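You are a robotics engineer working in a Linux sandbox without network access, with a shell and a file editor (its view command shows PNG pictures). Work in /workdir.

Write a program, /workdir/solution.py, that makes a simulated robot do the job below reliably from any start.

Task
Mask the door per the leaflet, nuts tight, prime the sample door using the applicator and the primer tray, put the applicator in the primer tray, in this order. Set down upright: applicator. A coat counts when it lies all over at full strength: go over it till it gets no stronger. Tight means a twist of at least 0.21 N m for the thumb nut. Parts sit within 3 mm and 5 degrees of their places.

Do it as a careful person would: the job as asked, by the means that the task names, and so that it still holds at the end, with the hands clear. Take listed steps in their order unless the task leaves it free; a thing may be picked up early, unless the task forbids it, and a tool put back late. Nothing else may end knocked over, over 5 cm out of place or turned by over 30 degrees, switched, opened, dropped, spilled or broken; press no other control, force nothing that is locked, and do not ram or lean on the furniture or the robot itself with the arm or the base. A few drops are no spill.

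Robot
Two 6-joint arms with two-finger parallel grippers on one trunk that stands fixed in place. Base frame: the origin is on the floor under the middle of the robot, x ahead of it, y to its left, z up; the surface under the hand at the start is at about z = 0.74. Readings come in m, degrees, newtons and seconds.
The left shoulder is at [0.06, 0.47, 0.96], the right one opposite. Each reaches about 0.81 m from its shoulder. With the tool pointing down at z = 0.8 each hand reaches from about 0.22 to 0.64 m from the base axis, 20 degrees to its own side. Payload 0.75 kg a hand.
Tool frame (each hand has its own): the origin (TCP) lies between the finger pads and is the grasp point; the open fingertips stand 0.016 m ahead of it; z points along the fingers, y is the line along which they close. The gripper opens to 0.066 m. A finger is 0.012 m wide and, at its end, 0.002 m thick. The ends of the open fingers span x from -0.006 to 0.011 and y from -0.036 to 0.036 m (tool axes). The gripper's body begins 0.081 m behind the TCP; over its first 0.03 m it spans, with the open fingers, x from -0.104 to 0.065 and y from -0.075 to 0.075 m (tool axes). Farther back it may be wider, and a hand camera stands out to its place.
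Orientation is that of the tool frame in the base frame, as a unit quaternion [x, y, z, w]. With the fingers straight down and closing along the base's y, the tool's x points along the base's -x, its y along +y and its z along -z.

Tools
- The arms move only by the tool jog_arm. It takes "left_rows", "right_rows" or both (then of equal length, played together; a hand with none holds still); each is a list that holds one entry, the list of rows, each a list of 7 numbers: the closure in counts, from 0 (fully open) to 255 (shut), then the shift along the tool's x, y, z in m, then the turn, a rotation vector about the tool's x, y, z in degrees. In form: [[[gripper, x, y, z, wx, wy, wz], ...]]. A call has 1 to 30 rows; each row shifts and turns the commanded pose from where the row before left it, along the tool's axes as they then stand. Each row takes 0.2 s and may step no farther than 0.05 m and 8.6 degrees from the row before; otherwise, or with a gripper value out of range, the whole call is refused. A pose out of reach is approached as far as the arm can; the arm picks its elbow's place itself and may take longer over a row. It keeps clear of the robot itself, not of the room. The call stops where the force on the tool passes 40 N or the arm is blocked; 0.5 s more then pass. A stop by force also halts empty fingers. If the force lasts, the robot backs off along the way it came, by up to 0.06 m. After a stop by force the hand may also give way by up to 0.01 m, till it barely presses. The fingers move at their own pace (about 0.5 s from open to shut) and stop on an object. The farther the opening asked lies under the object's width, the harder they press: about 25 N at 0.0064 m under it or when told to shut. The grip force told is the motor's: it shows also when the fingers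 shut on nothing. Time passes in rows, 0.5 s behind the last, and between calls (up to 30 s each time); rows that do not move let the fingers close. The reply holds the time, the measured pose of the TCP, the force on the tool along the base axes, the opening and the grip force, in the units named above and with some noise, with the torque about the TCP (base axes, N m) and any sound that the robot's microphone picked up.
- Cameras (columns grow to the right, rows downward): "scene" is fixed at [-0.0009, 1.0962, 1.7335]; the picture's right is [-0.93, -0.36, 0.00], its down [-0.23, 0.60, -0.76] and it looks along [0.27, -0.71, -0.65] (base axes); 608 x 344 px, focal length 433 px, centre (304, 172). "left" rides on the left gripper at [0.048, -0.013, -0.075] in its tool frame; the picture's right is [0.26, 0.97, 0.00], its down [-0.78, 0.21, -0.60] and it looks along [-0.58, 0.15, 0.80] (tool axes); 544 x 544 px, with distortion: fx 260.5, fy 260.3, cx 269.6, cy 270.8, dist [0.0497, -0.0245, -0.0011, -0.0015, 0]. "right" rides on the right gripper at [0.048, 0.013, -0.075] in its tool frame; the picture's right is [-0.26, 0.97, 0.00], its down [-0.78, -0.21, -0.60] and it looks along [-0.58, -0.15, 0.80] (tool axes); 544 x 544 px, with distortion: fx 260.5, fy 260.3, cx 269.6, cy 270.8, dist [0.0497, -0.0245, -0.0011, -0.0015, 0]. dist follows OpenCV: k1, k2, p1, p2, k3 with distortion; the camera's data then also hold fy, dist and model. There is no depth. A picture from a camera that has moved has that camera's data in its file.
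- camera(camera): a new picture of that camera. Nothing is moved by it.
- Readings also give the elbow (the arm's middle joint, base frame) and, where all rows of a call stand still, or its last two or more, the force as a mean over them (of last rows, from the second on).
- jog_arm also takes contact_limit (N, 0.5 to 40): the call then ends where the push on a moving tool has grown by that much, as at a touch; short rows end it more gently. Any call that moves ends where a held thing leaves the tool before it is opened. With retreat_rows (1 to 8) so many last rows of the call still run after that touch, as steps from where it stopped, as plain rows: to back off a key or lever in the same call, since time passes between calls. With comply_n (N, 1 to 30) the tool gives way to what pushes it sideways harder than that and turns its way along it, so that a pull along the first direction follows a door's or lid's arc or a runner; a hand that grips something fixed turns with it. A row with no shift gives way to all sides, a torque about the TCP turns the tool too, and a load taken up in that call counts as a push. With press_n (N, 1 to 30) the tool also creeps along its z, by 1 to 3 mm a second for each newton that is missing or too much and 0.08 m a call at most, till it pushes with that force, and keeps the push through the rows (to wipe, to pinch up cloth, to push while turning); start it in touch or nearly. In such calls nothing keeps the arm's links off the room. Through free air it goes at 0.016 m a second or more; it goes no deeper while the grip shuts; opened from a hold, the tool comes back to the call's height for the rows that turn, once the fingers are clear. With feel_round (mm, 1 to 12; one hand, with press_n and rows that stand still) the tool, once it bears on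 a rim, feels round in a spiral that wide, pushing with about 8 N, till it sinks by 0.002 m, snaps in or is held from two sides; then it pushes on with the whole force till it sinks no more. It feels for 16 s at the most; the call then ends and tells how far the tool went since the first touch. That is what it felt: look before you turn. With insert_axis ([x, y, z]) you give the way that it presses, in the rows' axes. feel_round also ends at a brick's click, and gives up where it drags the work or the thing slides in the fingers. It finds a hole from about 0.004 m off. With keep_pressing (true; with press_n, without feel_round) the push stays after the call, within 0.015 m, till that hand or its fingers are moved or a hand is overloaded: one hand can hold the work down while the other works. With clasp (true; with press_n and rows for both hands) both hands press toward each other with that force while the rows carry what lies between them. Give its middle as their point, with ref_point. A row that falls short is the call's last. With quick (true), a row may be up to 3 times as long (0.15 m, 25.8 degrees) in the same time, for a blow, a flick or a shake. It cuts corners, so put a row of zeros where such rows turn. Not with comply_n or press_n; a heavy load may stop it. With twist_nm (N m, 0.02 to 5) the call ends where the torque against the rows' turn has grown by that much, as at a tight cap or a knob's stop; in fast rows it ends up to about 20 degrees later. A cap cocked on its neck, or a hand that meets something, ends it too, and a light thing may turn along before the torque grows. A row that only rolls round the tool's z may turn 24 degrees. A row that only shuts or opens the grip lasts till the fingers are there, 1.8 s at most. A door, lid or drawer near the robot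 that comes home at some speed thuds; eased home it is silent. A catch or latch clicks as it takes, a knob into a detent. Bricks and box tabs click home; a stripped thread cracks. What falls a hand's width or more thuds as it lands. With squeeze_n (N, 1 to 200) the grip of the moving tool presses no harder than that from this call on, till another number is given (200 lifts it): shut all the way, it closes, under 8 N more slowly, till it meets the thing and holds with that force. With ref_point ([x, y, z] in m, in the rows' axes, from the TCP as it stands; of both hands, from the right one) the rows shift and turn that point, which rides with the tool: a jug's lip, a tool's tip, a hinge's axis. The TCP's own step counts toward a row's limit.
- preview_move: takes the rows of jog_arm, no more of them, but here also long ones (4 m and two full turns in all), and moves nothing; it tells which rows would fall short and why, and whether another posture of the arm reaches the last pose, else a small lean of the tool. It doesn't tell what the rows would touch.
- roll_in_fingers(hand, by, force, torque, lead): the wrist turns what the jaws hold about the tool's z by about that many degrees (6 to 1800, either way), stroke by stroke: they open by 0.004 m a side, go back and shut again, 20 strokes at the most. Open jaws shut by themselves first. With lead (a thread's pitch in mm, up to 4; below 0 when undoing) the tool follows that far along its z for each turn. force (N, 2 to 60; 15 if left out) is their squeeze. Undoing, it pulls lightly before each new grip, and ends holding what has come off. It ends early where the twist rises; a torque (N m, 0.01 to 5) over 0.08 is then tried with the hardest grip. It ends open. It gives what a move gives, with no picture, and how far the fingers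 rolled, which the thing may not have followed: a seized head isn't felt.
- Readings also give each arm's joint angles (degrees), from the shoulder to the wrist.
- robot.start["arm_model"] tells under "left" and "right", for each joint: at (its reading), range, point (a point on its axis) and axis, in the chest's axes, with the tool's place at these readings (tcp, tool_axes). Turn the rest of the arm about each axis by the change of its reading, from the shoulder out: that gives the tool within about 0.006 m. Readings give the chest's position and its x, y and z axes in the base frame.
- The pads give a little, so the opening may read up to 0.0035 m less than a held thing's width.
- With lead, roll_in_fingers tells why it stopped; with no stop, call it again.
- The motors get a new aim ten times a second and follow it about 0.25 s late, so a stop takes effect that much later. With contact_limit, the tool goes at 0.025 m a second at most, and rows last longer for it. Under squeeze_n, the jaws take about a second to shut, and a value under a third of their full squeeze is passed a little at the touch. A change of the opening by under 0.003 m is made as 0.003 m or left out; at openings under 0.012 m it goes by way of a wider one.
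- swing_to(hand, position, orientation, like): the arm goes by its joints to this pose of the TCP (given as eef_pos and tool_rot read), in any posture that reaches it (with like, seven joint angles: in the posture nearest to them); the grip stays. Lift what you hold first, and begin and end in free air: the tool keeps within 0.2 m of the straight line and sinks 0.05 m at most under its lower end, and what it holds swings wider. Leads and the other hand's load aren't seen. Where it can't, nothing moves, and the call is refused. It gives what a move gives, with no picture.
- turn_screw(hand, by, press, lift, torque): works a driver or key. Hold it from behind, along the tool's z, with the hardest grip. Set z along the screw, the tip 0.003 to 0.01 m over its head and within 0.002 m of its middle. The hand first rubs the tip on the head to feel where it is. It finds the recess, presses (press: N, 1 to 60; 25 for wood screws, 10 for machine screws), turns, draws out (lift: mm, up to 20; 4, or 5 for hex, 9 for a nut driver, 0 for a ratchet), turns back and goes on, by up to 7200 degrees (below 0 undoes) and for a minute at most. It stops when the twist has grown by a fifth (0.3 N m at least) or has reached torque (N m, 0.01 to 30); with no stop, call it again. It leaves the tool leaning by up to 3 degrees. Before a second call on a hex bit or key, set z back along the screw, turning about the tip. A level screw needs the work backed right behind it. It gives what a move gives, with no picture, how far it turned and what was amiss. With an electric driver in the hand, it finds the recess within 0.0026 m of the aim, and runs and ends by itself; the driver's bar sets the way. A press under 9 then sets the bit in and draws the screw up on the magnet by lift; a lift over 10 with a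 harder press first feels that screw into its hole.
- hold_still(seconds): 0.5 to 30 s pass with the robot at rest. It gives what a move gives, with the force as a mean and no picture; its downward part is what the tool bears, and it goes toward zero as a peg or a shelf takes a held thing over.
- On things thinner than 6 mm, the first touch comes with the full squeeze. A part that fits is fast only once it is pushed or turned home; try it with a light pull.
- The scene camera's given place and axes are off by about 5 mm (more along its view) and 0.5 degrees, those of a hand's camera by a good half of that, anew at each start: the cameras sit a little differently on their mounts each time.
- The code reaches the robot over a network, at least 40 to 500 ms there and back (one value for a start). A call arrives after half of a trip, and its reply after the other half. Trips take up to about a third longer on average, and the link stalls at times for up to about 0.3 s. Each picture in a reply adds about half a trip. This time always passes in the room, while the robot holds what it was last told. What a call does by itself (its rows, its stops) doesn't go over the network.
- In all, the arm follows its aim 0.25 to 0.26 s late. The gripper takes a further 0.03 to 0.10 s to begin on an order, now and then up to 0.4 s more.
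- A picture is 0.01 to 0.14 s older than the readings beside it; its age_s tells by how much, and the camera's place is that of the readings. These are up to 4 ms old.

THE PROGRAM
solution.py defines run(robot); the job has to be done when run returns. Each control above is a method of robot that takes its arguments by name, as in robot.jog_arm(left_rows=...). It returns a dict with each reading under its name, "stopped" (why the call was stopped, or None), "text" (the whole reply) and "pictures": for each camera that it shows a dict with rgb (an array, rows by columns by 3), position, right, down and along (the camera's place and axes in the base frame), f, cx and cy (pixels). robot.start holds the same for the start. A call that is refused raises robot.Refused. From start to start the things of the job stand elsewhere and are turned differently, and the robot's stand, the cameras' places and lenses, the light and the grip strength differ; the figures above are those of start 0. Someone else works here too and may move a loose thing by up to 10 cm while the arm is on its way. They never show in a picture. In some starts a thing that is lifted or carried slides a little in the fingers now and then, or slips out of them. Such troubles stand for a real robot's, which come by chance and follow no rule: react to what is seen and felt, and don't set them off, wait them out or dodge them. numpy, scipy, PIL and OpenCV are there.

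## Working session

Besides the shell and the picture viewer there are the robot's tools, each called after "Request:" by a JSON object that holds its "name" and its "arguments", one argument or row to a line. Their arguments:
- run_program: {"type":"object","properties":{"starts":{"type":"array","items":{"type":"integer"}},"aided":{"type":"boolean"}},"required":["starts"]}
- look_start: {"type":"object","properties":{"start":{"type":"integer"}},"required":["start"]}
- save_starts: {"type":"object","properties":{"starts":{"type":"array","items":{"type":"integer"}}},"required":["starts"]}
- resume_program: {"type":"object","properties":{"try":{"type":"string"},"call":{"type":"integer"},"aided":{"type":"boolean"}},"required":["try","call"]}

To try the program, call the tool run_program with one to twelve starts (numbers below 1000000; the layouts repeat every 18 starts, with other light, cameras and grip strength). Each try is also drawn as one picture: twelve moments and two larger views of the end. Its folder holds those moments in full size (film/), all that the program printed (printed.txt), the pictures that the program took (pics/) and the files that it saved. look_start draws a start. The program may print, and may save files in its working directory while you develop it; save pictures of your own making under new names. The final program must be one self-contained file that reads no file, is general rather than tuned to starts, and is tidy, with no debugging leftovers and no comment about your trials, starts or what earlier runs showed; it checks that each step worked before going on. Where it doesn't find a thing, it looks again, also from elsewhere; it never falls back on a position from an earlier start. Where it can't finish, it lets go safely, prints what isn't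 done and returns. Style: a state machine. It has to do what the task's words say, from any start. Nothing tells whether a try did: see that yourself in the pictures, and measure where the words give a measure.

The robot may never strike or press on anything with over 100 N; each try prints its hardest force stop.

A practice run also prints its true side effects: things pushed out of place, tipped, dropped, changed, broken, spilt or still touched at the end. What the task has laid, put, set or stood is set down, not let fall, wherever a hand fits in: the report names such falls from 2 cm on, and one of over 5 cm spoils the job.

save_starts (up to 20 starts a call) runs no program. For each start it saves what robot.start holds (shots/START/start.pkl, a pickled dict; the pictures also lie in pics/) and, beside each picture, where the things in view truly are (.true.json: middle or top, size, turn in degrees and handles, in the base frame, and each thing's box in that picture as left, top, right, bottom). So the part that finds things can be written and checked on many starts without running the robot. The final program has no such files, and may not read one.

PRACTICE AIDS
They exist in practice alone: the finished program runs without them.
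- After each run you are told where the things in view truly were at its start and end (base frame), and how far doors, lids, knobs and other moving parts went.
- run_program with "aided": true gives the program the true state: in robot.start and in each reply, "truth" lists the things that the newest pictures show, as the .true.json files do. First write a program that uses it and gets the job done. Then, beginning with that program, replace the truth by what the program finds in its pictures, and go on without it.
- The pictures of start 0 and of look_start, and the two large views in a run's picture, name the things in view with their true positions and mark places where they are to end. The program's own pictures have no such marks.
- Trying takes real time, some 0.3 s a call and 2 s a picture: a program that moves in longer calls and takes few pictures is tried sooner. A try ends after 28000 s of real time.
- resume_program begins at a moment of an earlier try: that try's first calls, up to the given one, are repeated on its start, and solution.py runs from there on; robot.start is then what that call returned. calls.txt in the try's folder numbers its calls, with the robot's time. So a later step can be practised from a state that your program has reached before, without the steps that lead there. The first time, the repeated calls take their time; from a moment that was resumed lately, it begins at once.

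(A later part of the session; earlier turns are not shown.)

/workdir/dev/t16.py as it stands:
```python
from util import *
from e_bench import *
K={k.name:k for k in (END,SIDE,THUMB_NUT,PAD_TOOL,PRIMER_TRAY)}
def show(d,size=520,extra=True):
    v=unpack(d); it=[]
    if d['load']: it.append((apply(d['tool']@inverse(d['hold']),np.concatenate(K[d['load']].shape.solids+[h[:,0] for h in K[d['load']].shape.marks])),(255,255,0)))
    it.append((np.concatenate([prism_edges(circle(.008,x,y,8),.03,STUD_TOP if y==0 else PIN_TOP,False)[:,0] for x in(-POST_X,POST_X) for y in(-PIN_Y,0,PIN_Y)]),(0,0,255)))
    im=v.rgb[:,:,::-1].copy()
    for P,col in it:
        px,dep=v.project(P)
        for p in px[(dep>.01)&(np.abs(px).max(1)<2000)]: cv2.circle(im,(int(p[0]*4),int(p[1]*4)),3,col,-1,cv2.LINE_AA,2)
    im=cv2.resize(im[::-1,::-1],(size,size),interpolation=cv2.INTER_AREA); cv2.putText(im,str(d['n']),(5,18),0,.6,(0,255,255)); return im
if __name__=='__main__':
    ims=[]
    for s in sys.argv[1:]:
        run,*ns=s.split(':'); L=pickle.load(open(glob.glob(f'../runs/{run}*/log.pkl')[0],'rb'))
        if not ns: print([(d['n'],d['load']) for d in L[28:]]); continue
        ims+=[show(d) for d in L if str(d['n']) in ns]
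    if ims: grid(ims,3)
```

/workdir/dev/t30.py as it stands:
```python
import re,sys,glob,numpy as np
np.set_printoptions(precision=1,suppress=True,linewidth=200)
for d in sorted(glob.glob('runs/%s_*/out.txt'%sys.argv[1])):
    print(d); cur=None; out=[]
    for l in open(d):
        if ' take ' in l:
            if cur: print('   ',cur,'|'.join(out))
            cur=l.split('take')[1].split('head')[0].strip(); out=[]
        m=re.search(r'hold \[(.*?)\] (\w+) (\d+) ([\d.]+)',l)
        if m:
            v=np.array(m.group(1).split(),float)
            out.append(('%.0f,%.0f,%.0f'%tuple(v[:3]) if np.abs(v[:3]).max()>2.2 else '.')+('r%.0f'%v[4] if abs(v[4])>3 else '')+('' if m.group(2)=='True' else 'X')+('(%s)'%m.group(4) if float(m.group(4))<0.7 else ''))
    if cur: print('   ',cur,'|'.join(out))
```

```bash
cd /workdir; python3 dev/t30.py 026; for s in 20 34; do echo "=== $s"; sed -n '1,/TIGHTEN/p' runs/026_start$s/out.txt | cut -c1-230 | grep -v "  check.* \(0\.[6-9].\|1.00\) [01]\.[0-9][0-9]$" | head -70; done
```

```text
runs/026_start20/out.txt
    end shield left lean -7 
    end shield left lean -7 
    end shield left lean -7 
    end shield left lean -7 .|.|.|.|.
    end shield right lean -21 .|.|.|.|.
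    side shield left lean 0 .|-0,0,6|.|.|.
    side shield left lean -7 .|.|.|.|.
    thumb nut right lean -7 .(0.32)|.r3|.
    thumb nut left lean 14 .|.|.|.|.
    thumb nut right lean 35 .|2,0,3|.|.|.
    applicator right lean -28 .|.|.|.|.|.|.|.
    applicator left lean 7 .|.|.|.|.|.|.|.|.|.|.
    applicator right lean 28 .|.|.|.|.
runs/026_start23/out.txt
    end shield left lean -7 .|.|.|.|.
    end shield right lean 14 .|.|.
    end shield left lean 35 .|.|.|.|.
    side shield left lean 0 .|.|.|.|.
    side shield left lean 0 .|.|.|.|.
    thumb nut right lean 14 .|.|.
    thumb nut left lean 14 .|.|.|.|.
    thumb nut right lean 42 .|.|.|.|.
    applicator right lean 56 .|.|.|.|.|.(0.30)|.|.
    applicator left lean 7 .(0.50)|.|.|.|.|.|.|.|.|.|.|.|.|.|.
    applicator right lean 56 .|.|.|.|.
runs/026_start29/out.txt
    end shield left lean 7 .|.|.|.|.
    end shield right lean 21 .|2,0,6|.|.|.
    side shield left lean -42 .|.|.|.|.
    side shield left lean -7 .|.|.|.|.
    thumb nut right lean 49 .|.|.|.|.
    thumb nut right lean 21 .|.|.|.|.
    applicator right lean -28 .|.|.|.|.|.|.|.
    applicator left lean 42 .(0.21)|.(0.22)|.(0.19)|.(0.24)|1,-0,3(0.28)|.(0.26)|.(0.20)|.|.(0.25)|.|.(0.20)|.(0.20)
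    applicator right lean -28 .|.|.|.|.
runs/026_start30/out.txt
    end shield left lean 0 .|.|.|.|.
    end shield right lean -35 .|.|.|.|5,-0,4
    side shield left lean 7 .|.|.|.|.
    side shield left lean -7 .|.|.|.|.
    thumb nut left lean 14 .|.|.|.|.|.|.
    thumb nut left lean 14 .|.|.|.|.
    applicator right lean -42 .|.|.|.|.|.|.|.
    applicator left lean 14 .|.|.|.|.|.|.|.|.|.|.|.|.|.|.
    applicator right lean -42 .|.|.|3,0,-2r4|-3,-1,2r-4
runs/026_start34/out.txt
    end shield left lean 0 .|.|.|.|.
    end shield right lean 0 .|.|.|.|.
    side shield left lean -35 
    side shield left lean 14 .|.|.|.|.
    side shield left lean -14 .|-4,0,-1r4|.|.
    side shield left lean -14 .|.|.|.|.
    thumb nut right lean 35 .|.|.|.|.
    thumb nut right lean -14 .(0.30)|.(0.19)|.(0.22)|.(0.65)|.
    applicator right lean -35 .|.|.|.|.|.|.|.|.|-2,0,8r4|.|.|.|.|.|.|.|.
runs/026_start35/out.txt
runs/026_start36/out.txt
    end shield left lean 21 .|.|.|.|.
    end shield right lean 14 .|.|.|.|.
    side shield left lean 42 .(0.34)|.(0.26)|-4,-0,3(0.27)
    side shield right lean -42 .|.|.|.|.|.|.
    side shield left lean -28 .|.|.|.|.
    thumb nut right lean 42 .|.|.|.|.
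    thumb nut right lean 14 .|.|.|.|.
    applicator right lean 42 .|.|.|.|.|.|.|.|.|.|.|.|.|.|.|.|.|.|.|0,-0,3|.|.|.|.
runs/026_start37/out.txt
    end shield left lean 0 
runs/026_start42/out.txt
    end shield left lean 7 .|.|.|.|.
    end shield right lean 7 .|.|.|.|.
    side shield left lean -42 .|.|.|.|.|.
    side shield left lean -42 .|.|.|.|.
    side shield left lean -21 .|.|.|.|.
    thumb nut right lean 35 .|.|.|.|.
    thumb nut right lean 7 .|.|.|.|.
    applicator right lean 42 .|.|.|.|.|.|.|.|.|.|.|.|.|.|.|.|.|.|.|.|.
runs/026_start44/out.txt
    end shield left lean 14 .|.|.|.|.
    end shield right lean 14 .|.|.|.|.
    side shield left lean -42 .|.|.|.|.
    side shield left lean 7 .|1,0,4|.(0.69)|.(0.24)|.(0.31)
    thumb nut right lean 49 .|.|.|.|.
    thumb nut right lean -21 .(0.58)|.(0.48)|.(0.62)|.|.(0.67)
    applicator right lean 28 .|.|.|.|.|.|.|.
    applicator left lean 42 .(0.22)|.(0.20)|.(0.20)|.(0.20)|.(0.29)|.(0.22)|.(0.20)|.(0.22)|.(0.27)|.(0.20)|.
    applicator right lean 28 .|.|.|.|.
runs/026_start49/out.txt
    end shield left lean 0 .|.|.|.|.
    end shield right lean -21 .|.|.|.|.
    side shield left lean -35 .|.|.|.|.(0.64)|.|.|.|.|.|.|.|.(0.69)|.|.(0.69)|.(0.50)
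    side shield left lean 21 
    side shield left lean 21 .(0.32)|.|.|.|.
    side shield left lean -7 .|.|.|.|.
    thumb nut right lean 49 .|.|.|.|.
    thumb nut right lean -28 .(0.00)|.X(0.48)|.(0.57)|.(0.00)|.(0.00)
    applicator right lean -28 .|.|.|.|.|.|.|.
    applicator left lean 21 .|.|.|.|.|.(0.26)|.|.|.|.|.|.
    applicator right lean -28 .|.|.|.|.
runs/026_start51/out.txt
=== 20
   0 == CALIBRATE real 0 cpu 1 sim 0
  64 == SURVEY real 140 cpu 23 sim 124
  64 stock missing [] side  -11 495 -2 29 | side  -9 290 -3 -1 | end s -46 -186 0 10 | end s 31 190 0 178 | appli -115 -303 0 23 | prime 90 -316 -1 90 | thumb -10 -434 0 0 | thumb 272 -301 0 0
  64 == MOUNT real 193 cpu 37 sim 124
  64 take end shield left lean -7 head 0 at [ 31.36 190.47  -0.53] -2
  69   check end shield GONE 0 0.00 0.66
  69 !! mount: the end shield is not where it was
  69 == RECOVER real 1054 cpu 90 sim 150
  71 == SURVEY real 1058 cpu 90 sim 157
  92   check end shield [ -6.74 -11.79  -0.61  -0.6   -0.36  -0.13] 332 0.58 0.88
  92 stock missing [] side  -11 494 -2 29 | side  -10 289 -2 0 | end s -47 -186 -1 10 | end s 24 178 0 -1 | appli -115 -302 0 23 | prime 90 -316 -2 90 | thumb -10 -433 0 0 | thumb 272 -300 0 0
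  92 == MOUNT real 1114 cpu 94 sim 205
  92 take end shield left lean -7 head 0 at [ 24.48 178.21  -0.63] -2
  95   check end shield [-0.46  0.17  0.86  0.02  0.26  0.03] 87 0.56 0.84
  97   check end shield [-0.   -0.16 -0.02  0.    0.08 -0.02] 47 0.45 0.86
  98 !! mount: the fingers have missed the end shield
  98 == RECOVER real 1136 cpu 95 sim 235
 100 == SURVEY real 1140 cpu 95 sim 242
 121   check end shield [-11.29   0.36  -0.45  -0.27  -0.1    0.09] 348 0.49 0.87
 121 stock missing [] side  -11 494 -2 29 | side  -10 290 -2 0 | end s -47 -186 -1 10 | end s 12 178 0 -1 | appli -114 -302 0 23 | prime 90 -316 -1 90 | thumb -10 -433 0 0 | thumb 272 -300 0 0
 121 == MOUNT real 1177 cpu 99 sim 282
 121 take end shield left lean -7 head 0 at [ 12.73 178.58  -0.24] -2
 126   check end shield [ 0.06  0.15  0.08  0.    0.05 -0.  ] 51 0.49 0.89
 127 !! mount: the fingers have missed the end shield
 127 == RECOVER real 1190 cpu 100 sim 300
 129 == SURVEY real 1194 cpu 100 sim 306
 150   check end shield [-20.64   0.09  -0.39  -0.11  -0.24   0.06] 402 0.54 0.92
 150 stock missing [] side  -11 494 -2 29 | side  -10 289 -2 0 | end s -48 -186 -1 10 | end s -7 179 0 -1 | appli -115 -302 0 23 | prime 90 -316 -2 90 | thumb -10 -433 0 0 | thumb 272 -300 0 0
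 150 == MOUNT real 1227 cpu 103 sim 342
 150 take end shield left lean -7 head 0 at [ -7.73 179.06  -0.18] -2
 158   hold [ 0.19  0.2  -0.17 -0.47 -0.07  0.05] True 67 1.00 -1.00 w 0.013 at [-40.41 182.13  28.69]
 158   miss [ 0.44  0.2   2.92 -0.5  -0.   -0.14] grip 32.9
 160   hold [-0.14  0.    0.06  0.18  0.02  0.02] True 67 1.00 -1.00 w 0.013 at [ -2.06 100.52  64.36]
 162   hold [ 0.13 -0.05 -0.01 -0.21 -0.06  0.02] True 67 1.00 -1.00 w 0.013 at [  0.05 101.    50.25]
 167   hold [-0.8  -0.03 -0.02  0.41  0.27  0.05] True 65 0.94 -1.00 w 0.013 at [  0.37 100.77  39.83]
 169   hold [ 0.28 -0.02  0.02 -0.09  0.16  0.08] True 60 0.85 -1.00 w 0.013 at [ 1.24 99.9  30.44]
 169   release at [ 1.24 99.9  30.44]
 173   sits True [ 0.99  0.06  0.73  0.99 -0.05  0.54] 144 0.93 -1.00
 173 == MOUNT real 1269 cpu 105 sim 398
 173 take end shield right lean -21 head 0 at [ -48.28 -186.62   -1.49] -170
 182   hold [ 0.87  0.91  0.24 -0.05  0.26 -0.18] True 58 0.97 -1.00 w 0.013 at [ -47.39 -189.38   27.61]
 182   miss [ 1.7  -0.14  2.03  0.12 -0.17 -0.24] grip 32.9
 184   hold [ 0.34  0.06  0.07  0.59 -0.28  0.24] True 71 0.97 -1.00 w 0.013 at [  -1.44 -100.68   61.64]
 186   hold [ 0.   -0.02  0.01 -0.1   0.02 -0.03] True 77 0.99 -1.00 w 0.013 at [ -0.31 -99.9   50.41]
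 188   hold [-0.49 -0.04 -0.17 -0.15 -0.42  0.1 ] True 76 0.99 -1.00 w 0.013 at [   0.27 -100.32   40.98]
 190   hold [-0.2  -0.02 -0.02 -0.06  0.08 -0.03] True 64 0.83 -1.00 w 0.013 at [  0.01 -99.8   31.48]
 190   release at [  0.01 -99.8   31.48]
 194   sits True [-0.26  0.29  0.79 -0.26  0.64  1.19] 155 0.93 -1.00
 194 == MOUNT real 1318 cpu 108 sim 457
 194 take side shield left lean 0 head 0 at [-11.19 494.5   -2.5 ] 29
 203   hold [ 0.04  1.48 -0.12 -0.15  0.03 -0.01] True 57 0.92 -1.00 w 0.013 at [-13.93 493.17  29.43]
 203   miss [ 0.98 -0.52  1.    0.5  -1.09  0.01] grip 33.2
 206   hold [-0.21  0.03  5.91 -0.32 -0.16  0.19] True 62 0.86 -1.00 w 0.013 at [79.72 -1.04 61.01]
 208   hold [ 0.   -0.02  0.03 -0.07 -0.    0.02] True 63 0.93 -1.00 w 0.013 at [83.43  1.67 52.32]
 211   hold [-0.24  0.13 -0.13 -0.21 -0.27  0.07] True 63 0.94 -1.00 w 0.013 at [83.65  1.05 41.37]
 213   hold [ 0.31  0.07 -0.17 -0.29  0.27 -0.03] True 60 0.91 -1.00 w 0.013 at [83.76 -0.32 31.44]
 213   release at [83.76 -0.32 31.44]
 217   sits True [-0.06  0.04  1.41  0.19  0.04  1.44  0.45  0.04  1.48] 166 0.93 -1.00
 217 == MOUNT real 1371 cpu 110 sim 521
 217 take side shield left lean -7 head 0 at [-10.43 289.88  -2.48] -1
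 225   hold [ 0.24  0.4  -0.21  0.08  0.03  0.05] True 61 0.94 -1.00 w 0.013 at [-12.02 289.72  29.36]
 225   miss [-1.02 -0.41 -0.55  0.11 -0.34  0.44] grip 33.3
 228   hold [-0.04  0.05  0.03 -0.16 -0.02 -0.11] True 60 0.94 -1.00 w 0.013 at [-84.28  -0.32  68.47]
 230   hold [-0.06  0.01 -0.   -0.1   0.02 -0.06] True 59 0.92 -1.00 w 0.013 at [-84.     3.34  52.15]
 233   hold [ 0.24 -0.03  0.02  0.05 -0.06  0.03] True 61 0.97 -1.00 w 0.013 at [-84.44   0.81  42.03]
 235   hold [-0.29  0.09 -0.16 -0.22 -0.26 -0.03] True 60 0.98 -1.00 w 0.013 at [-83.61  -0.42  30.77]
 235   release at [-83.61  -0.42  30.77]
 239   sits True [-0.06  0.08  1.11 -0.04  0.08  1.28 -0.03  0.08  1.45] 163 0.92 -1.00
 239 == MOUNT real 1422 cpu 113 sim 581
 239 take thumb nut right lean -7 head 0 at [ -10.71 -433.57    0.07] 20
=== 34
   0 == CALIBRATE real 0 cpu 1 sim 0
  63 == SURVEY real 1049 cpu 80 sim 161
  63 stock missing [] side  -1 470 0 47 | side  31 283 0 4 | end s -16 176 0 6 | end s 30 -192 0 5 | appli -154 -187 1 153 | prime 104 -318 -1 62 | thumb -6 -302 0 0 | thumb -46 -428 0 0
  63 == MOUNT real 1101 cpu 96 sim 161
  63 take end shield left lean 0 head 0 at [-16.16 176.46  -0.04] 7
  71   hold [ 0.24 -0.52 -0.09 -0.12  0.02 -0.09] True 61 0.95 -1.00 w 0.013 at [-16.97 178.78  28.46]
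  71   miss [-0.91  0.31  1.93 -0.15  0.39 -0.12] grip 32.6
  73   hold [ 0.22  0.02  0.09 -0.04 -0.07 -0.01] True 61 0.97 -1.00 w 0.013 at [ -1.82 100.09  62.62]
  75   hold [-0.33 -0.01 -0.04  0.04  0.01 -0.03] True 62 0.97 -1.00 w 0.013 at [  0.17 100.94  50.1 ]
  78   hold [ 0.05 -0.02  0.03 -0.1   0.06 -0.04] True 62 0.94 -1.00 w 0.013 at [ -0.04 101.12  38.12]
  80   hold [ 0.37  0.   -0.03 -0.    0.17  0.03] True 61 0.85 -1.00 w 0.013 at [  0.51 100.12  30.02]
  80   release at [  0.51 100.12  30.02]
  84   sits True [ 0.22  0.05  0.33  0.22 -0.28  0.21] 143 0.92 -1.00
  84 == MOUNT real 1159 cpu 98 sim 248
  84 take end shield right lean 0 head 0 at [  30.49 -192.26    0.76] 6
  92   hold [ 0.   -0.03 -0.3   0.01 -0.11  0.01] True 57 0.97 -1.00 w 0.013 at [  30.   -192.73   26.77]
  92   miss [-0.17  0.11  2.74  0.39  0.11  0.07] grip 32.9
  94   hold [-0.    0.02 -0.02 -0.   -0.07  0.  ] True 58 1.00 -1.00 w 0.013 at [   0.37 -101.     65.05]
  96   hold [-0.    0.03  0.02 -0.    0.01  0.  ] True 57 1.00 -1.00 w 0.013 at [  -0.26 -101.24   47.76]
  99   hold [-0.    0.04  0.05 -0.    0.03  0.02] True 57 0.95 -1.00 w 0.013 at [  -0.29 -100.32   39.2 ]
 101   hold [-0.    0.03  0.02 -0.   -0.04  0.04] True 56 0.89 -1.00 w 0.013 at [  0.55 -99.67  30.45]
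 101   release at [  0.55 -99.67  30.45]
 105   sits True [0.49 0.53 0.68 0.49 0.8  0.53] 144 0.92 -1.00
 105 == MOUNT real 1204 cpu 101 sim 309
 105 take side shield left lean -35 head 180 at [ -1.65 470.    -0.77] 47
 108   check side shield GONE 0 0.00 0.00
 108 !! mount: the side shield is not where it was
 108 == RECOVER real 1211 cpu 101 sim 322
 110 == SURVEY real 1215 cpu 101 sim 330
 131   check side shield GONE 50 0.07 0.65
 131 stock missing [] side  32 283 -1 4 | appli -154 -187 1 154 | prime 104 -318 0 62 | thumb -6 -302 0 0 | thumb -46 -428 1 0 | side  -87 511 0 44
 131 == MOUNT real 1257 cpu 108 sim 371
 131 take side shield left lean 14 head 0 at [ 32.33 283.89  -1.56] 4
 139   hold [ 0.31  0.54 -0.14  0.06  0.04 -0.16] True 56 0.76 -1.00 w 0.013 at [ 30.26 284.86  29.6 ]
 139   miss [-0.47 -0.24  1.67 -0.08  0.08 -0.07] grip 32.8
 141   hold [ 0.14 -0.09 -0.07  0.08 -0.02  0.  ] True 54 0.83 -1.00 w 0.013 at [84.    1.08 67.12]
 143   hold [-0.09 -0.02  0.14 -0.2  -0.03  0.05] True 48 0.83 -1.00 w 0.013 at [80.58 -1.28 51.9 ]
 146   hold [-0.09 -0.03 -0.03  0.09  0.03 -0.05] True 52 0.79 -1.00 w 0.013 at [82.14  0.97 41.41]
 148   hold [ 0.05  0.26 -0.45 -0.95 -0.19  0.23] True 55 0.89 -1.00 w 0.013 at [83.53 -0.22 31.06]
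 148   release at [83.53 -0.22 31.06]
 152   sits True [-0.32 -0.04  1.66 -0.22 -0.04  1.59 -0.12 -0.04  1.53] 153 0.88 -1.00
 152 == MOUNT real 1309 cpu 110 sim 438
 152 take side shield left lean -14 head 0 at [-87.54 511.58  -0.15] 44
 160   hold [-0.23 -0.46 -0.07  0.01 -0.05 -0.09] True 69 0.95 -1.00 w 0.013 at [-88.35 511.51  31.64]
 160   miss [-0.05 -0.32  0.67  0.4   0.09 -0.21] grip 32.8
 161 STOP stopped in row 20 (left hand): the force on the tool passed its limit at 40 N (the readings are from after the stop); the commande [[11.5, -2.7, -2.5]]
 161 !! mount: the left arm was stopped: stopped in row 20 (left hand): the force on the tool passed its limit at 40 N (the readings are from after the stop); the commanded pose is now the measured one
 161 == RECOVER real 1331 cpu 111 sim 468
 163   hold [-3.83  0.13 -0.55 -0.52  4.24  0.89] True 65 0.94 -1.00 w 0.013 at [ 23.53 239.15  82.76]
 165   hold [-0.03 -0.03  0.12 -0.16 -0.06 -0.16] True 65 0.94 -1.00 w 0.013 at [-52.16 259.94  28.68]
 167   hold [-0.09  0.01  0.    0.01  0.03 -0.1 ] True 65 0.94 -1.00 w 0.013 at [-52.16 260.84  12.18]
 167 set_down [-50. 260.   0.] -30
 168   release at [-51.24 260.75  -0.06]
 171 == SURVEY real 1355 cpu 113 sim 495
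 192 stock missing [] appli -154 -187 1 153 | prime 105 -318 -1 62 | thumb -6 -302 0 0 | thumb -46 -428 0 0 | side  -50 259 0 -29
 192 == MOUNT real 1393 cpu 116 sim 540
 192 take side shield left lean -14 head 0 at [-50.37 259.87  -0.97] -30
 201   hold [ 0.04 -0.36  0.16  0.05  0.06 -0.07] True 68 0.93 -1.00 w 0.013 at [-51.96 260.22  29.18]
 201   miss [ 0.51 -0.15  0.76 -0.08 -0.37  0.08] grip 33.5
 204   hold [-0.22 -0.   -0.11  0.05  0.09 -0.17] True 68 0.92 -1.00 w 0.013 at [-84.12   1.21  65.85]
 206   hold [ 0.08 -0.01 -0.06  0.01  0.02 -0.06] True 69 0.93 -1.00 w 0.013 at [-83.39   2.17  51.9 ]
 210   hold [ 0.03  0.01  0.06 -0.05 -0.03 -0.09] True 71 0.96 -1.00 w 0.013 at [-83.9    1.39  41.07]
 212   hold [ 0.22  0.08 -0.21  0.01 -0.18 -0.13] True 67 0.94 -1.00 w 0.013 at [-83.33   0.17  30.45]
 212   release at [-83.33   0.17  30.45]
 216   sits True [ 0.26 -0.2   1.63  0.27 -0.2   1.23  0.28 -0.2   0.84] 163 0.92 -1.00
 216 == MOUNT real 1452 cpu 118 sim 610
 216 take thumb nut right lean 35 head 0 at [  -6.32 -302.71   -0.26] -60
 226   hold [-0.26  0.33  0.16  0.04  0.67 -0.05] True 33 0.92 -1.00 w 0.027 at [  -6.51 -303.94   29.13]
 226   miss [-1.05 -0.01 -0.7   0.4   0.16  0.48] grip 33.0
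 228   hold [ 0.12  0.08  0.04 -0.   -0.16  0.01] True 32 0.89 -1.00 w 0.027 at [108.16   2.78  71.68]
```

```bash
cd /workdir; for s in 42 49 36 44 29; do echo "=== $s"; awk '/take side shield/{p=1} /take thumb nut/{p=0} p' runs/026_start$s/out.txt | cut -c1-200 | grep -v "  check.* \(0\.[7-9].\|1.00\) [01]\.[0-9][0-9]$" | head -75; done; grep STOP runs/026*/out.txt | cut -c1-250
```

```text
=== 42
 107 take side shield left lean -42 head 180 at [-29.27 331.88  -0.18] -164
 116   hold [-0.03  0.31 -0.61  0.55  0.13  0.64] True 59 0.77 -1.00 w 0.013 at [-29.12 332.49  29.75]
 116   miss [ 0.07 -0.05 -0.1  -0.75  0.77 -0.01] grip 26.2
 118   hold [-0.15  0.1  -0.03  0.35 -0.04  0.25] True 71 0.92 -1.00 w 0.013 at [79.93  2.01 66.21]
 120   hold [ 0.64 -0.1   0.36 -0.46 -0.01 -0.42] True 73 0.95 -1.00 w 0.013 at [83.1   0.26 47.7 ]
 122 STOP stopped in row 4 (left hand): the force on the tool passed its limit at 40 N (the readings are from after the stop); the commanded [[-8.8, 5.0, -1.8]]
 122 !! mount: the left arm was stopped: stopped in row 4 (left hand): the force on the tool passed its limit at 40 N (the readings are from after the stop); the commanded pose is now the measured one
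 122 == RECOVER real 1202 cpu 97 sim 324
 124   hold [-0.86  0.51  0.41 -1.51  1.71  1.39] True 73 0.88 -1.00 w 0.013 at [77.42  0.85 62.77]
 128   hold [ 0.56 -0.11  0.54  0.25 -0.22 -0.56] True 79 0.95 -1.00 w 0.013 at [-53.25 260.99  25.16]
 130   hold [ 0.03 -0.04 -0.08 -0.1  -0.03 -0.22] True 79 0.96 -1.00 w 0.013 at [-49.37 260.16  15.14]
 130 set_down [-50. 260.   0.] 30
 131   release at [-47.43 257.37  -0.15]
 134 == SURVEY real 1235 cpu 98 sim 361
 155 stock missing [] side  12 508 0 -23 | side  -47 258 0 30 | appli -71 -396 0 8 | prime 301 -292 -2 85 | thumb -125 -157 0 0 | thumb -170 -14 1 0
 155 == MOUNT real 1267 cpu 101 sim 400
 155 take side shield left lean -42 head 180 at [-47.3  258.36   0.58] 30
 164   hold [-0.47  0.51 -0.51  0.11  0.04  0.13] True 74 0.96 -1.00 w 0.013 at [-49.84 257.23  26.39]
 164   miss [ 1.21 -0.22  1.43 -0.1  -0.16 -0.54] grip 26.4
 168   hold [0.07 0.12 0.28 0.22 0.05 0.34] True 71 0.93 -1.00 w 0.013 at [84.36  4.36 66.54]
 170   hold [ 0.12  0.05  0.04  0.19 -0.09  0.24] True 57 0.74 -1.00 w 0.013 at [84.39 -1.55 59.19]
 173   hold [ 0.45 -0.01  0.36 -0.11  0.14 -0.09] True 61 0.78 -1.00 w 0.013 at [83.28 -0.33 41.41]
 175   hold [ 0.28 -0.26 -0.21  0.37 -0.23  0.18] True 68 0.86 -1.00 w 0.013 at [84.56 -0.45 31.24]
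 175   release at [84.56 -0.45 31.24]
 179   sits True [ 0.8  -0.27  1.22  0.72 -0.27  1.15  0.64 -0.27  1.09] 138 0.73 -1.00
 179 == MOUNT real 1328 cpu 104 sim 475
 179 take side shield left lean -21 head 0 at [ 12.09 508.48  -0.05] -23
 188   hold [ 0.07 -0.37  0.02  0.06 -0.05  0.02] True 64 0.96 -1.00 w 0.013 at [  9.76 506.92  29.14]
 188   miss [ 0.56 -0.61 -1.1   0.15 -0.13  0.04] grip 25.8
 191   hold [-0.12 -0.04 -0.25 -0.11  0.15 -0.35] True 61 0.91 -1.00 w 0.013 at [-86.01   0.41  67.87]
 193   hold [-0.08  0.06  0.08  0.12 -0.03  0.12] True 60 0.94 -1.00 w 0.013 at [-83.66   0.22  55.23]
 198   hold [ 0.1   0.21 -0.45 -0.57  0.04 -0.14] True 64 1.02 -1.00 w 0.013 at [-84.21   1.04  44.98]
 200   hold [ 0.15 -0.11  0.19  0.17 -0.45  0.08] True 64 0.97 -1.00 w 0.013 at [-83.05  -0.51  31.51]
 200   release at [-83.05  -0.51  31.51]
 204   sits True [ 0.65 -0.38  2.02  0.6  -0.38  1.59  0.56 -0.38  1.17] 165 0.88 -1.00
 204 == MOUNT real 1387 cpu 107 sim 548
=== 49
 109 take side shield left lean -35 head 180 at [-40.89 473.92  -0.99] -34
 119   hold [1.79 0.34 1.21 0.05 0.03 0.12] True 80 0.89 -1.00 w 0.013 at [-37.39 468.93  29.07]
 119   miss [-2.84 -0.34  0.91  0.19  0.57  0.06] grip 32.6
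 122   hold [ 0.06  0.   -0.09 -0.05  0.09  0.07] True 70 0.80 -1.00 w 0.013 at [83.16 -0.28 68.16]
 124   hold [ 0.03  0.02 -0.04 -0.    0.05  0.  ] True 71 0.81 -1.00 w 0.013 at [81.61 -0.09 51.76]
 127   hold [ 0.32 -0.41 -0.48  0.15 -0.06 -0.13] True 65 0.75 -1.00 w 0.013 at [85.7  -1.84 50.55]
 129   hold [ 0.01 -0.01 -0.01 -0.01 -0.01  0.01] True 56 0.64 -1.00 w 0.013 at [83.51 -1.14 51.4 ]
 132   hold [ 0.27 -0.3  -0.43  0.14  0.04 -0.13] True 62 0.71 -1.00 w 0.013 at [85.42 -0.65 50.2 ]
 134   hold [-0.02  0.    0.03 -0.01 -0.07  0.01] True 64 0.74 -1.00 w 0.013 at [83.79  0.99 51.38]
 138   hold [ 0.    0.03 -0.    0.    0.12 -0.01] True 62 0.72 -1.00 w 0.013 at [85.54 -0.8  49.89]
 140   hold [-0.02 -0.    0.02  0.    0.04 -0.  ] True 63 0.73 -1.00 w 0.013 at [86.25 -1.3  55.98]
 143   hold [ 0.02 -0.02 -0.03 -0.01 -0.18  0.02] True 65 0.76 -1.00 w 0.013 at [86.49 -1.1  50.18]
 145   hold [ 0.01  0.01 -0.01 -0.    0.07  0.  ] True 64 0.74 -1.00 w 0.013 at [84.99  0.24 50.88]
 149   unsettled [-0.56 -1.16 -0.22  0.06  0.86 -0.14]
 151   hold [-0.01  0.04  0.02 -0.01  0.06  0.01] True 65 0.75 -1.00 w 0.013 at [85.02  0.16 50.07]
 153   hold [ 0.04 -0.   -0.06 -0.01 -0.01  0.01] True 60 0.69 -1.00 w 0.013 at [84.08 -0.08 53.17]
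 153 !! mount: the far side shield does not go onto its posts
 153 == RECOVER real 1327 cpu 106 sim 454
 155   hold [-0.09  0.02  0.14  0.    0.05 -0.01] True 65 0.76 -1.00 w 0.013 at [82.21  0.7  77.79]
 157   hold [-0.08  0.02  0.13  0.02  0.2  -0.04] True 59 0.69 -1.00 w 0.013 at [-2.62  0.97 72.3 ]
 159   hold [ 0.01  0.02 -0.02  0.08  0.52 -0.12] True 52 0.50 -1.00 w 0.013 at [-1.69  0.15 61.1 ]
 159 set_down [ 0.  0. 48.] -90
 160   release at [ 1.17 -1.5  49.14]
 163   check side shield GONE 101 0.67 0.59
 163 !! recover: the side shield is not where it was
 163 == RECOVER real 1352 cpu 108 sim 480
 163 == SURVEY real 1352 cpu 108 sim 480
 184   check side shield [-0.42  6.5  -0.38  0.03 -0.97  0.01] 364 0.67 0.67
 184   check primer tray [ 2.43  1.74 -6.27  0.23  0.21  0.98] 282 0.64 1.00
 184 stock missing [] side  -30 299 0 -1 | side  0 4 47 -89 | appli 99 -396 0 135 | prime -35 -441 -7 105 | thumb 89 -291 0 0 | thumb -175 -405 2 0
 184 == MOUNT real 1391 cpu 111 sim 528
 184 take side shield left lean 21 head 0 at [ 0.75  5.   47.62] -90
 187   check side shield GONE 69 0.40 0.58
 187 !! mount: the side shield is not where it was
 187 == RECOVER real 1400 cpu 112 sim 540
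 187 == SURVEY real 1400 cpu 112 sim 540
 208   check side shield [-0.21 -0.04 -0.15 -0.07 -0.55 -0.09] 417 0.66 0.70
 208   check primer tray [-1.73 -1.94  5.12 -0.35  1.22 -0.39] 458 0.66 0.99
 208 stock missing [] side  -30 299 0 -1 | side  0 4 47 -90 | appli 99 -396 0 135 | prime -36 -443 -2 105 | thumb 89 -291 0 0 | thumb -175 -405 2 0
 208 == MOUNT real 1440 cpu 116 sim 586
 208 take side shield left lean 21 head 0 at [ 0.55  4.95 47.48] -90
 211   check side shield [-0.4  -1.57  1.1  -0.   -0.06  0.18] 89 0.51 0.66
 213   check side shield [ 0.32  1.03 -0.32 -0.33  0.34  0.01] 70 0.63 0.90
 216   hold [ 0.53  0.27 -0.98  0.04 -0.89  0.2 ] True 26 0.32 -1.00 w 0.013 at [-1.23  6.53 74.99]
 216   miss [ 2.22 -0.05  0.94  0.35  1.29  0.04] grip 32.7
 218   hold [0.05 0.04 0.59 0.09 0.78 0.03] True 45 0.71 -1.00 w 0.013 at [80.46  0.89 64.36]
 220   hold [ 0.06 -0.04 -0.21  0.05  0.06  0.04] True 45 0.70 -1.00 w 0.013 at [84.73  1.3  53.72]
 224   hold [-0.35  0.08  0.11 -0.04  0.18  0.06] True 49 0.75 -1.00 w 0.013 at [83.59  0.32 39.82]
 226   hold [-0.04  0.15 -0.35 -0.48 -0.41  0.24] True 46 0.75 -1.00 w 0.013 at [83.59 -0.38 30.88]
 226   release at [83.59 -0.38 30.88]
 230   sits True [ 0.3  -0.12  1.45  0.1  -0.12  1.76 -0.11 -0.11  2.08] 111 0.64 -1.00
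 230 == MOUNT real 1497 cpu 119 sim 651
 230 take side shield left lean -7 head 0 at [-30.85 299.93  -0.62] -2
 238   hold [ 0.24  0.41  0.1  -0.04  0.04  0.16] True 62 0.94 -1.00 w 0.013 at [-33.41 301.04  27.83]
 238   miss [-0.58 -0.29  0.63  0.07  0.25  0.3 ] grip 32.8
 241   hold [-0.46 -0.04 -0.17 -0.08  0.18 -0.24] True 61 0.91 -1.00 w 0.013 at [-85.1    0.83  67.11]
 243   hold [ 0.35  0.06  0.2  -0.21 -0.17  0.07] True 63 0.95 -1.00 w 0.013 at [-85.83   0.63  51.46]
 247   unsettled [-0.61  0.52 -0.27  0.7   0.55 -0.15]
 249   hold [-0.42  0.04 -0.28  0.6   0.17 -0.09] True 55 0.83 -1.00 w 0.013 at [-83.91   1.89  42.96]
 251   hold [ 0.54  0.12 -0.35 -0.46 -0.29  0.1 ] True 63 0.97 -1.00 w 0.013 at [-82.98  -0.42  31.19]
 251   release at [-82.98  -0.42  31.19]
 255   sits True [ 0.61 -0.38  1.38  0.5  -0.39  1.21  0.39 -0.39  1.04] 159 0.90 -1.00
 255 == MOUNT real 1563 cpu 121 sim 725
=== 36
 108 take side shield left lean 42 head 0 at [ -7.61 289.74  -0.83] 2
 117   hold [ 0.1   0.61 -0.21 -0.13 -0.01 -0.04] True 30 0.34 -1.00 w 0.013 at [ -9.1  290.65  27.71]
 117   miss [-0.77 -0.5   1.84  0.25  0.17  0.19] grip 26.4
 120   hold [-0.   -0.01  0.05 -0.03  0.03 -0.05] True 29 0.26 -1.00 w 0.013 at [-1.97  1.48 74.9 ]
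 122   hold [-3.62 -0.09  2.77  0.26 -0.1  -0.18] True 31 0.27 -1.00 w 0.013 at [-0.39 -5.77 59.2 ]
 122 set_down [ 0.  0. 48.] -90
 123   release at [-0.17 -3.52 49.59]
 126   check side shield GONE 89 0.59 0.40
 126 !! mount: the side shield is not where it was
 126 == RECOVER real 1253 cpu 101 sim 366
 126 == SURVEY real 1253 cpu 101 sim 366
 147   check primer tray [ 1.21  1.68 -4.6  -0.05  0.3  -0.3 ] 272 0.60 0.99
 147 stock missing [] side  -49 480 0 102 | side  0 2 48 -89 | appli -161 -28 2 96 | prime -136 -261 -4 86 | thumb 28 -376 0 0 | thumb 113 -434 0 0
 147 == MOUNT real 1288 cpu 104 sim 403
 147 take side shield right lean -42 head 0 at [-0.22  2.5  48.18] -89
 155   hold [-0.51  0.85 -0.13 -0.38  0.18 -0.5 ] True 83 0.95 -1.00 w 0.013 at [-0.12  2.6  72.67]
 155   miss [-0.48 -0.06  1.28 -0.77 -0.33 -0.32] grip 25.6
 157   hold [ 0.   -0.01 -0.05 -0.07 -0.08 -0.08] True 84 0.97 -1.00 w 0.013 at [80.47 -1.55 63.87]
 159   hold [-0.06 -0.04 -0.03 -0.21  0.01 -0.19] True 82 0.95 -1.00 w 0.013 at [85.57 -1.78 55.39]
 162   hold [ 0.64  0.58 -0.89 -1.1   0.01 -0.6 ] True 82 0.95 -1.00 w 0.013 at [85.33  0.74 50.42]
 164   hold [-0.07 -0.06  0.07 -0.32 -0.05 -0.29] True 83 0.97 -1.00 w 0.013 at [83.21 -0.42 52.65]
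 168   unsettled [ 0.97 -0.02  3.95  0.13 -0.53  0.47]
 170   hold [-0.12 -0.38  0.62  0.92 -0.95  0.46] True 83 0.95 -1.00 w 0.013 at [82.09  0.1  42.04]
 172   hold [ 0.05  0.23 -0.61 -0.31  0.66  0.05] True 81 0.94 -1.00 w 0.013 at [82.72  0.67 31.93]
 172   release at [82.72  0.67 31.93]
 176   sits True [-0.57  0.85  0.67 -0.35  0.85  1.13 -0.12  0.85  1.59] 168 0.87 -1.00
 176 == MOUNT real 1355 cpu 108 sim 482
 176 take side shield left lean -28 head 0 at [-49.92 480.3    0.09] 103
 185   hold [-0.42  0.7   0.1  -0.13 -0.06 -0.03] True 70 0.99 -1.00 w 0.013 at [-53.32 479.77  28.1 ]
 185   miss [-0.25 -0.36  2.68 -0.56 -0.35 -0.03] grip 26.2
 187   hold [ 0.    0.03 -0.14 -0.04  0.14 -0.29] True 62 0.85 -1.00 w 0.013 at [-82.9    0.89  66.61]
 189   hold [ 0.05 -0.02  0.03 -0.03 -0.03  0.01] True 63 0.86 -1.00 w 0.013 at [-83.27   0.51  53.31]
 191   hold [ 0.14 -0.05 -0.12 -0.05  0.06 -0.15] True 58 0.82 -1.00 w 0.013 at [-83.76  -0.15  41.51]
 193   hold [-0.26  0.18 -0.3  -0.32  0.12 -0.29] True 56 0.79 -1.00 w 0.013 at [-83.3   -0.43  31.71]
 193   release at [-83.3   -0.43  31.71]
 197   sits True [ 0.42 -0.49  1.7   0.64 -0.5   1.3   0.87 -0.5   0.9 ] 167 0.85 -1.00
 197 == MOUNT real 1408 cpu 110 sim 547
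=== 44
 107 take side shield left lean -42 head 180 at [-51.31 307.24  -0.41] 8
 116   hold [-0.43  0.29  0.05  0.5   0.03  0.89] True 93 0.96 -1.00 w 0.014 at [-52.74 308.31  26.84]
 116   miss [ 0.93 -0.25  2.63 -0.86 -0.14  0.04] grip 26.0
 120   hold [ 0.08  0.09 -0.05  0.22  0.16  0.18] True 85 0.88 -1.00 w 0.014 at [84.23 -0.65 70.04]
 122   hold [ 0.21 -0.06 -0.03 -0.39 -0.06 -0.31] True 75 0.78 -1.00 w 0.014 at [82.13  0.72 51.2 ]
 124 STOP stopped in row 24 (left hand): the force on the tool passed its limit at 40 N (the readings are from after the stop); the commande [[-22.5, 12.4, 1.3]]
 125   hold [ 0.01  0.02 -0.01 -0.03  0.04  0.08] True 85 0.89 -1.00 w 0.014 at [83.    0.84 38.89]
 127   hold [-0.17 -0.07 -0.17  0.09 -0.19  0.1 ] True 91 0.92 -1.00 w 0.014 at [83.36 -0.2  32.03]
 127   release at [83.36 -0.2  32.03]
 131   sits True [ 0.01 -0.8   0.94 -0.06 -0.8   0.86 -0.13 -0.8   0.79] 146 0.75 -1.00
 131 == MOUNT real 1275 cpu 101 sim 402
 131 take side shield left lean 7 head 180 at [ 20.59 493.38  -1.16] -176
 138   hold [ 0.16 -0.74  0.19  0.36 -0.   -0.02] True 76 0.95 -1.00 w 0.014 at [ 16.25 492.32  26.95]
 138   miss [-1.69 -0.63  2.52 -0.71  0.17 -0.16] grip 26.1
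 140   hold [ 0.68  0.49  4.5  -0.5  -0.45  0.27] True 59 0.71 -1.00 w 0.014 at [-88.     1.26  61.03]
 142   hold [-0.05 -0.01  0.01 -0.08  0.04  0.02] True 57 0.69 -1.00 w 0.014 at [-82.04   1.8   51.25]
 146   unsettled [-1.81 -0.47 -1.    0.21  0.35 -0.08]
 148   hold [-0.26 -0.08 -0.01  0.24 -0.3   0.04] True 22 0.24 -1.00 w 0.014 at [-83.07   0.73  42.53]
 150   hold [ 0.47 -0.15 -0.48  0.71  0.11 -0.15] True 28 0.31 -1.00 w 0.014 at [-83.17   0.06  31.27]
 150   release at [-83.17   0.06  31.27]
 154   sits True [ 0.4  -0.37  1.32  0.42 -0.37  1.29  0.44 -0.37  1.26] 116 0.78 -1.00
 154 == MOUNT real 1333 cpu 104 sim 475
=== 29
 108 take side shield left lean -42 head 180 at [ 57.57 299.26  -0.81] 2
 117   hold [ 0.02 -0.85  0.09  0.04  0.07  0.12] True 80 0.98 -1.00 w 0.013 at [ 56.71 299.24  25.9 ]
 117   miss [-0.85 -0.45  2.3  -0.1  -0.09  0.31] grip 32.8
 121   hold [-0.28  0.04 -0.28  0.3  -0.09  0.13] True 80 0.91 -1.00 w 0.013 at [80.94  0.58 65.67]
 123   hold [0.03 0.03 0.04 0.08 0.11 0.04] True 80 0.92 -1.00 w 0.013 at [83.43 -0.48 51.48]
 124 STOP stopped in row 16 (left hand): the force on the tool passed its limit at 40 N (the readings are from after the stop); the commande [[-13.8, 7.3, -0.8]]
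 125   hold [0.32 0.03 0.18 0.12 0.2  0.09] True 66 0.76 -1.00 w 0.013 at [82.78  0.73 41.94]
 127   hold [ 0.19 -0.25 -0.19  0.14 -0.26  0.35] True 80 0.91 -1.00 w 0.013 at [83.06 -0.79 31.06]
 127   release at [83.06 -0.79 31.06]
 131   sits True [-0.08 -0.89  1.39 -0.3  -0.89  1.04 -0.53 -0.89  0.7 ] 131 0.75 -1.00
 131 == MOUNT real 1236 cpu 99 sim 389
 131 take side shield left lean -7 head 0 at [ 89.47 501.77  -1.  ] -2
 139   hold [-0.16  0.46  0.22 -0.37 -0.14 -0.02] True 59 0.92 -1.00 w 0.013 at [ 93.64 501.85  34.04]
 139   miss [ 0.64 -0.2   0.01 -0.22 -0.46  0.1 ] grip 32.9
 142   hold [-0.11  0.03 -0.05  0.11  0.04 -0.06] True 59 0.92 -1.00 w 0.013 at [-87.16   0.23  68.35]
 144   hold [-0.31  0.01 -0.05  0.01  0.1  -0.09] True 59 0.89 -1.00 w 0.013 at [-83.23   2.2   53.4 ]
 147   hold [ 0.5  -0.04 -0.04  0.   -0.1   0.05] True 56 0.89 -1.00 w 0.013 at [-83.05   0.03  41.5 ]
 149   hold [-0.04  0.18 -0.38 -0.44  0.05 -0.06] True 60 0.97 -1.00 w 0.013 at [-82.87  -0.4   31.15]
 149   release at [-82.87  -0.4   31.15]
 153   sits True [ 0.15 -0.65  1.89  0.52 -0.65  1.68  0.89 -0.65  1.47] 160 0.92 -1.00
 153 == MOUNT real 1289 cpu 101 sim 458
runs/026_start29/out.txt: 124 STOP stopped in row 16 (left hand): the force on the tool passed its limit at 40 N (the readings are from after the stop); the commande [[-13.8, 7.3, -0.8]]
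runs/026_start29/out.txt: 170 STOP stopped in row 18 (right hand): the force on the tool passed its limit at 40 N (the readings are from after the stop); the command [[6.6, 6.3, -0.2]]
runs/026_start34/out.txt: 161 STOP stopped in row 20 (left hand): the force on the tool passed its limit at 40 N (the readings are from after the stop); the commande [[11.5, -2.7, -2.5]]
runs/026_start42/out.txt: 122 STOP stopped in row 4 (left hand): the force on the tool passed its limit at 40 N (the readings are from after the stop); the commanded [[-8.8, 5.0, -1.8]]
runs/026_start44/out.txt: 124 STOP stopped in row 24 (left hand): the force on the tool passed its limit at 40 N (the readings are from after the stop); the commande [[-22.5, 12.4, 1.3]]
runs/026_start44/out.txt: 173 STOP stopped in row 17 (right hand): the force on the tool passed its limit at 40 N (the readings are from after the stop); the command [[-5.2, -3.7, -1.3]]
runs/026_start49/out.txt: 270 STOP stopped in row 24 (right hand): the force on the tool passed its limit at 40 N (the readings are from after the stop); the command [[0.5, -0.9, -1.5]]
```

```bash
cd /workdir/dev; python3 t16.py 026_start49:127:138:151:163 026_start36:117:126 026_start44:148 026_start29:438 026_start49:268; grep -A14 "take applicator left" ../runs/026_start29/out.txt | cut -c1-150;  grep -A12 "take thumb nut right lean -28" ../runs/026_start49/out.txt | cut -c1-150
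```

```text
 457 take applicator left lean 42 head 0 at [-18.83 -38.07  24.19] -89
 460   check applicator [ 0.32 -0.27  0.65 -0.14 -0.08 -0.05] 43 0.83 0.88
 462   check applicator [-0.26  0.32 -0.3  -0.13 -0.16  0.34] 34 0.53 0.86
 465   hold [-0.47  0.63 -0.38 -0.22 -0.17  0.29] True 16 0.21 -1.00 w 0.023 at [-17.56 -37.51  52.37]
 465   miss [ 1.34  0.23  1.84 -0.38  0.22 -0.16] grip 33.3
 467   hold [-0.03  0.07 -0.17 -0.07 -0.08 -0.09] True 17 0.22 -1.00 w 0.023 at [-0.66  0.81 54.87]
 469   hold [-0.08  0.17  0.05 -0.52 -0.25  0.07] True 14 0.19 -1.00 w 0.023 at [-0.59  1.05 42.79]
 476   hold [ 0.19 -0.11 -0.03  0.43  0.38 -0.06] True 18 0.24 -1.00 w 0.023 at [ 0.12  0.82 56.21]
 479   hold [ 0.61 -0.24  2.6   0.64 -2.1  -0.36] True 22 0.28 -1.00 w 0.023 at [ 99.53 100.09  91.95]
 481   hold [-0.32  0.1  -0.11 -0.09 -0.73 -0.05] True 20 0.26 -1.00 w 0.023 at [49.64 99.11 90.36]
 481   coat
 [[0.02 0.   0.   0.   0.08]
 [0.   0.   0.   0.   0.  ]
 [0.   0.   0.   0.   0.  ]
 [0.   0.   0.   0.   0.  ]]
 277 take thumb nut right lean -28 head 0 at [-175.27 -405.73    2.57] 40
 279   check thumb nut [-0.74  0.38 -0.33 -0.07  0.02  0.  ] 37 0.97 1.00
 281   check thumb nut [-0.05 -0.18 -0.45  0.02 -0.   -0.  ] 32 1.00 1.00
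 285   hold [ 0.03  0.21  0.12 -0.01  0.4  -0.01] True 0 0.00 -1.00 w 0.026 at [-177.61 -406.02   29.65]
 285   miss [-0.3  -0.13  0.82 -0.22 -0.13  0.02] grip 33.4
 288   hold [0. 0. 0. 0. 0. 0.] False 11 0.48 -1.00 w 0.026 at [-108.5     0.41   68.84]
 290   hold [-0.2   0.05  0.01  0.09 -0.07  0.05] True 13 0.57 -1.00 w 0.026 at [-108.06   -1.32   53.38]
 295   hold [0.69 0.01 0.46 0.12 1.49 0.06] True 0 0.00 -1.00 w 0.026 at [-108.01    1.7    44.95]
 297   hold [ 0.25 -0.04  0.1   0.07  0.55  0.03] True 0 0.00 -1.00 w 0.026 at [-107.97    1.45   44.86]
 297   release at [-107.97    1.45   44.86]
 301   sits True [0.08 1.3  1.18] 31 0.82 -1.00
 301 == TIGHTEN real 1708 cpu 134 sim 873
 301   strokes left 35 26 -104
```

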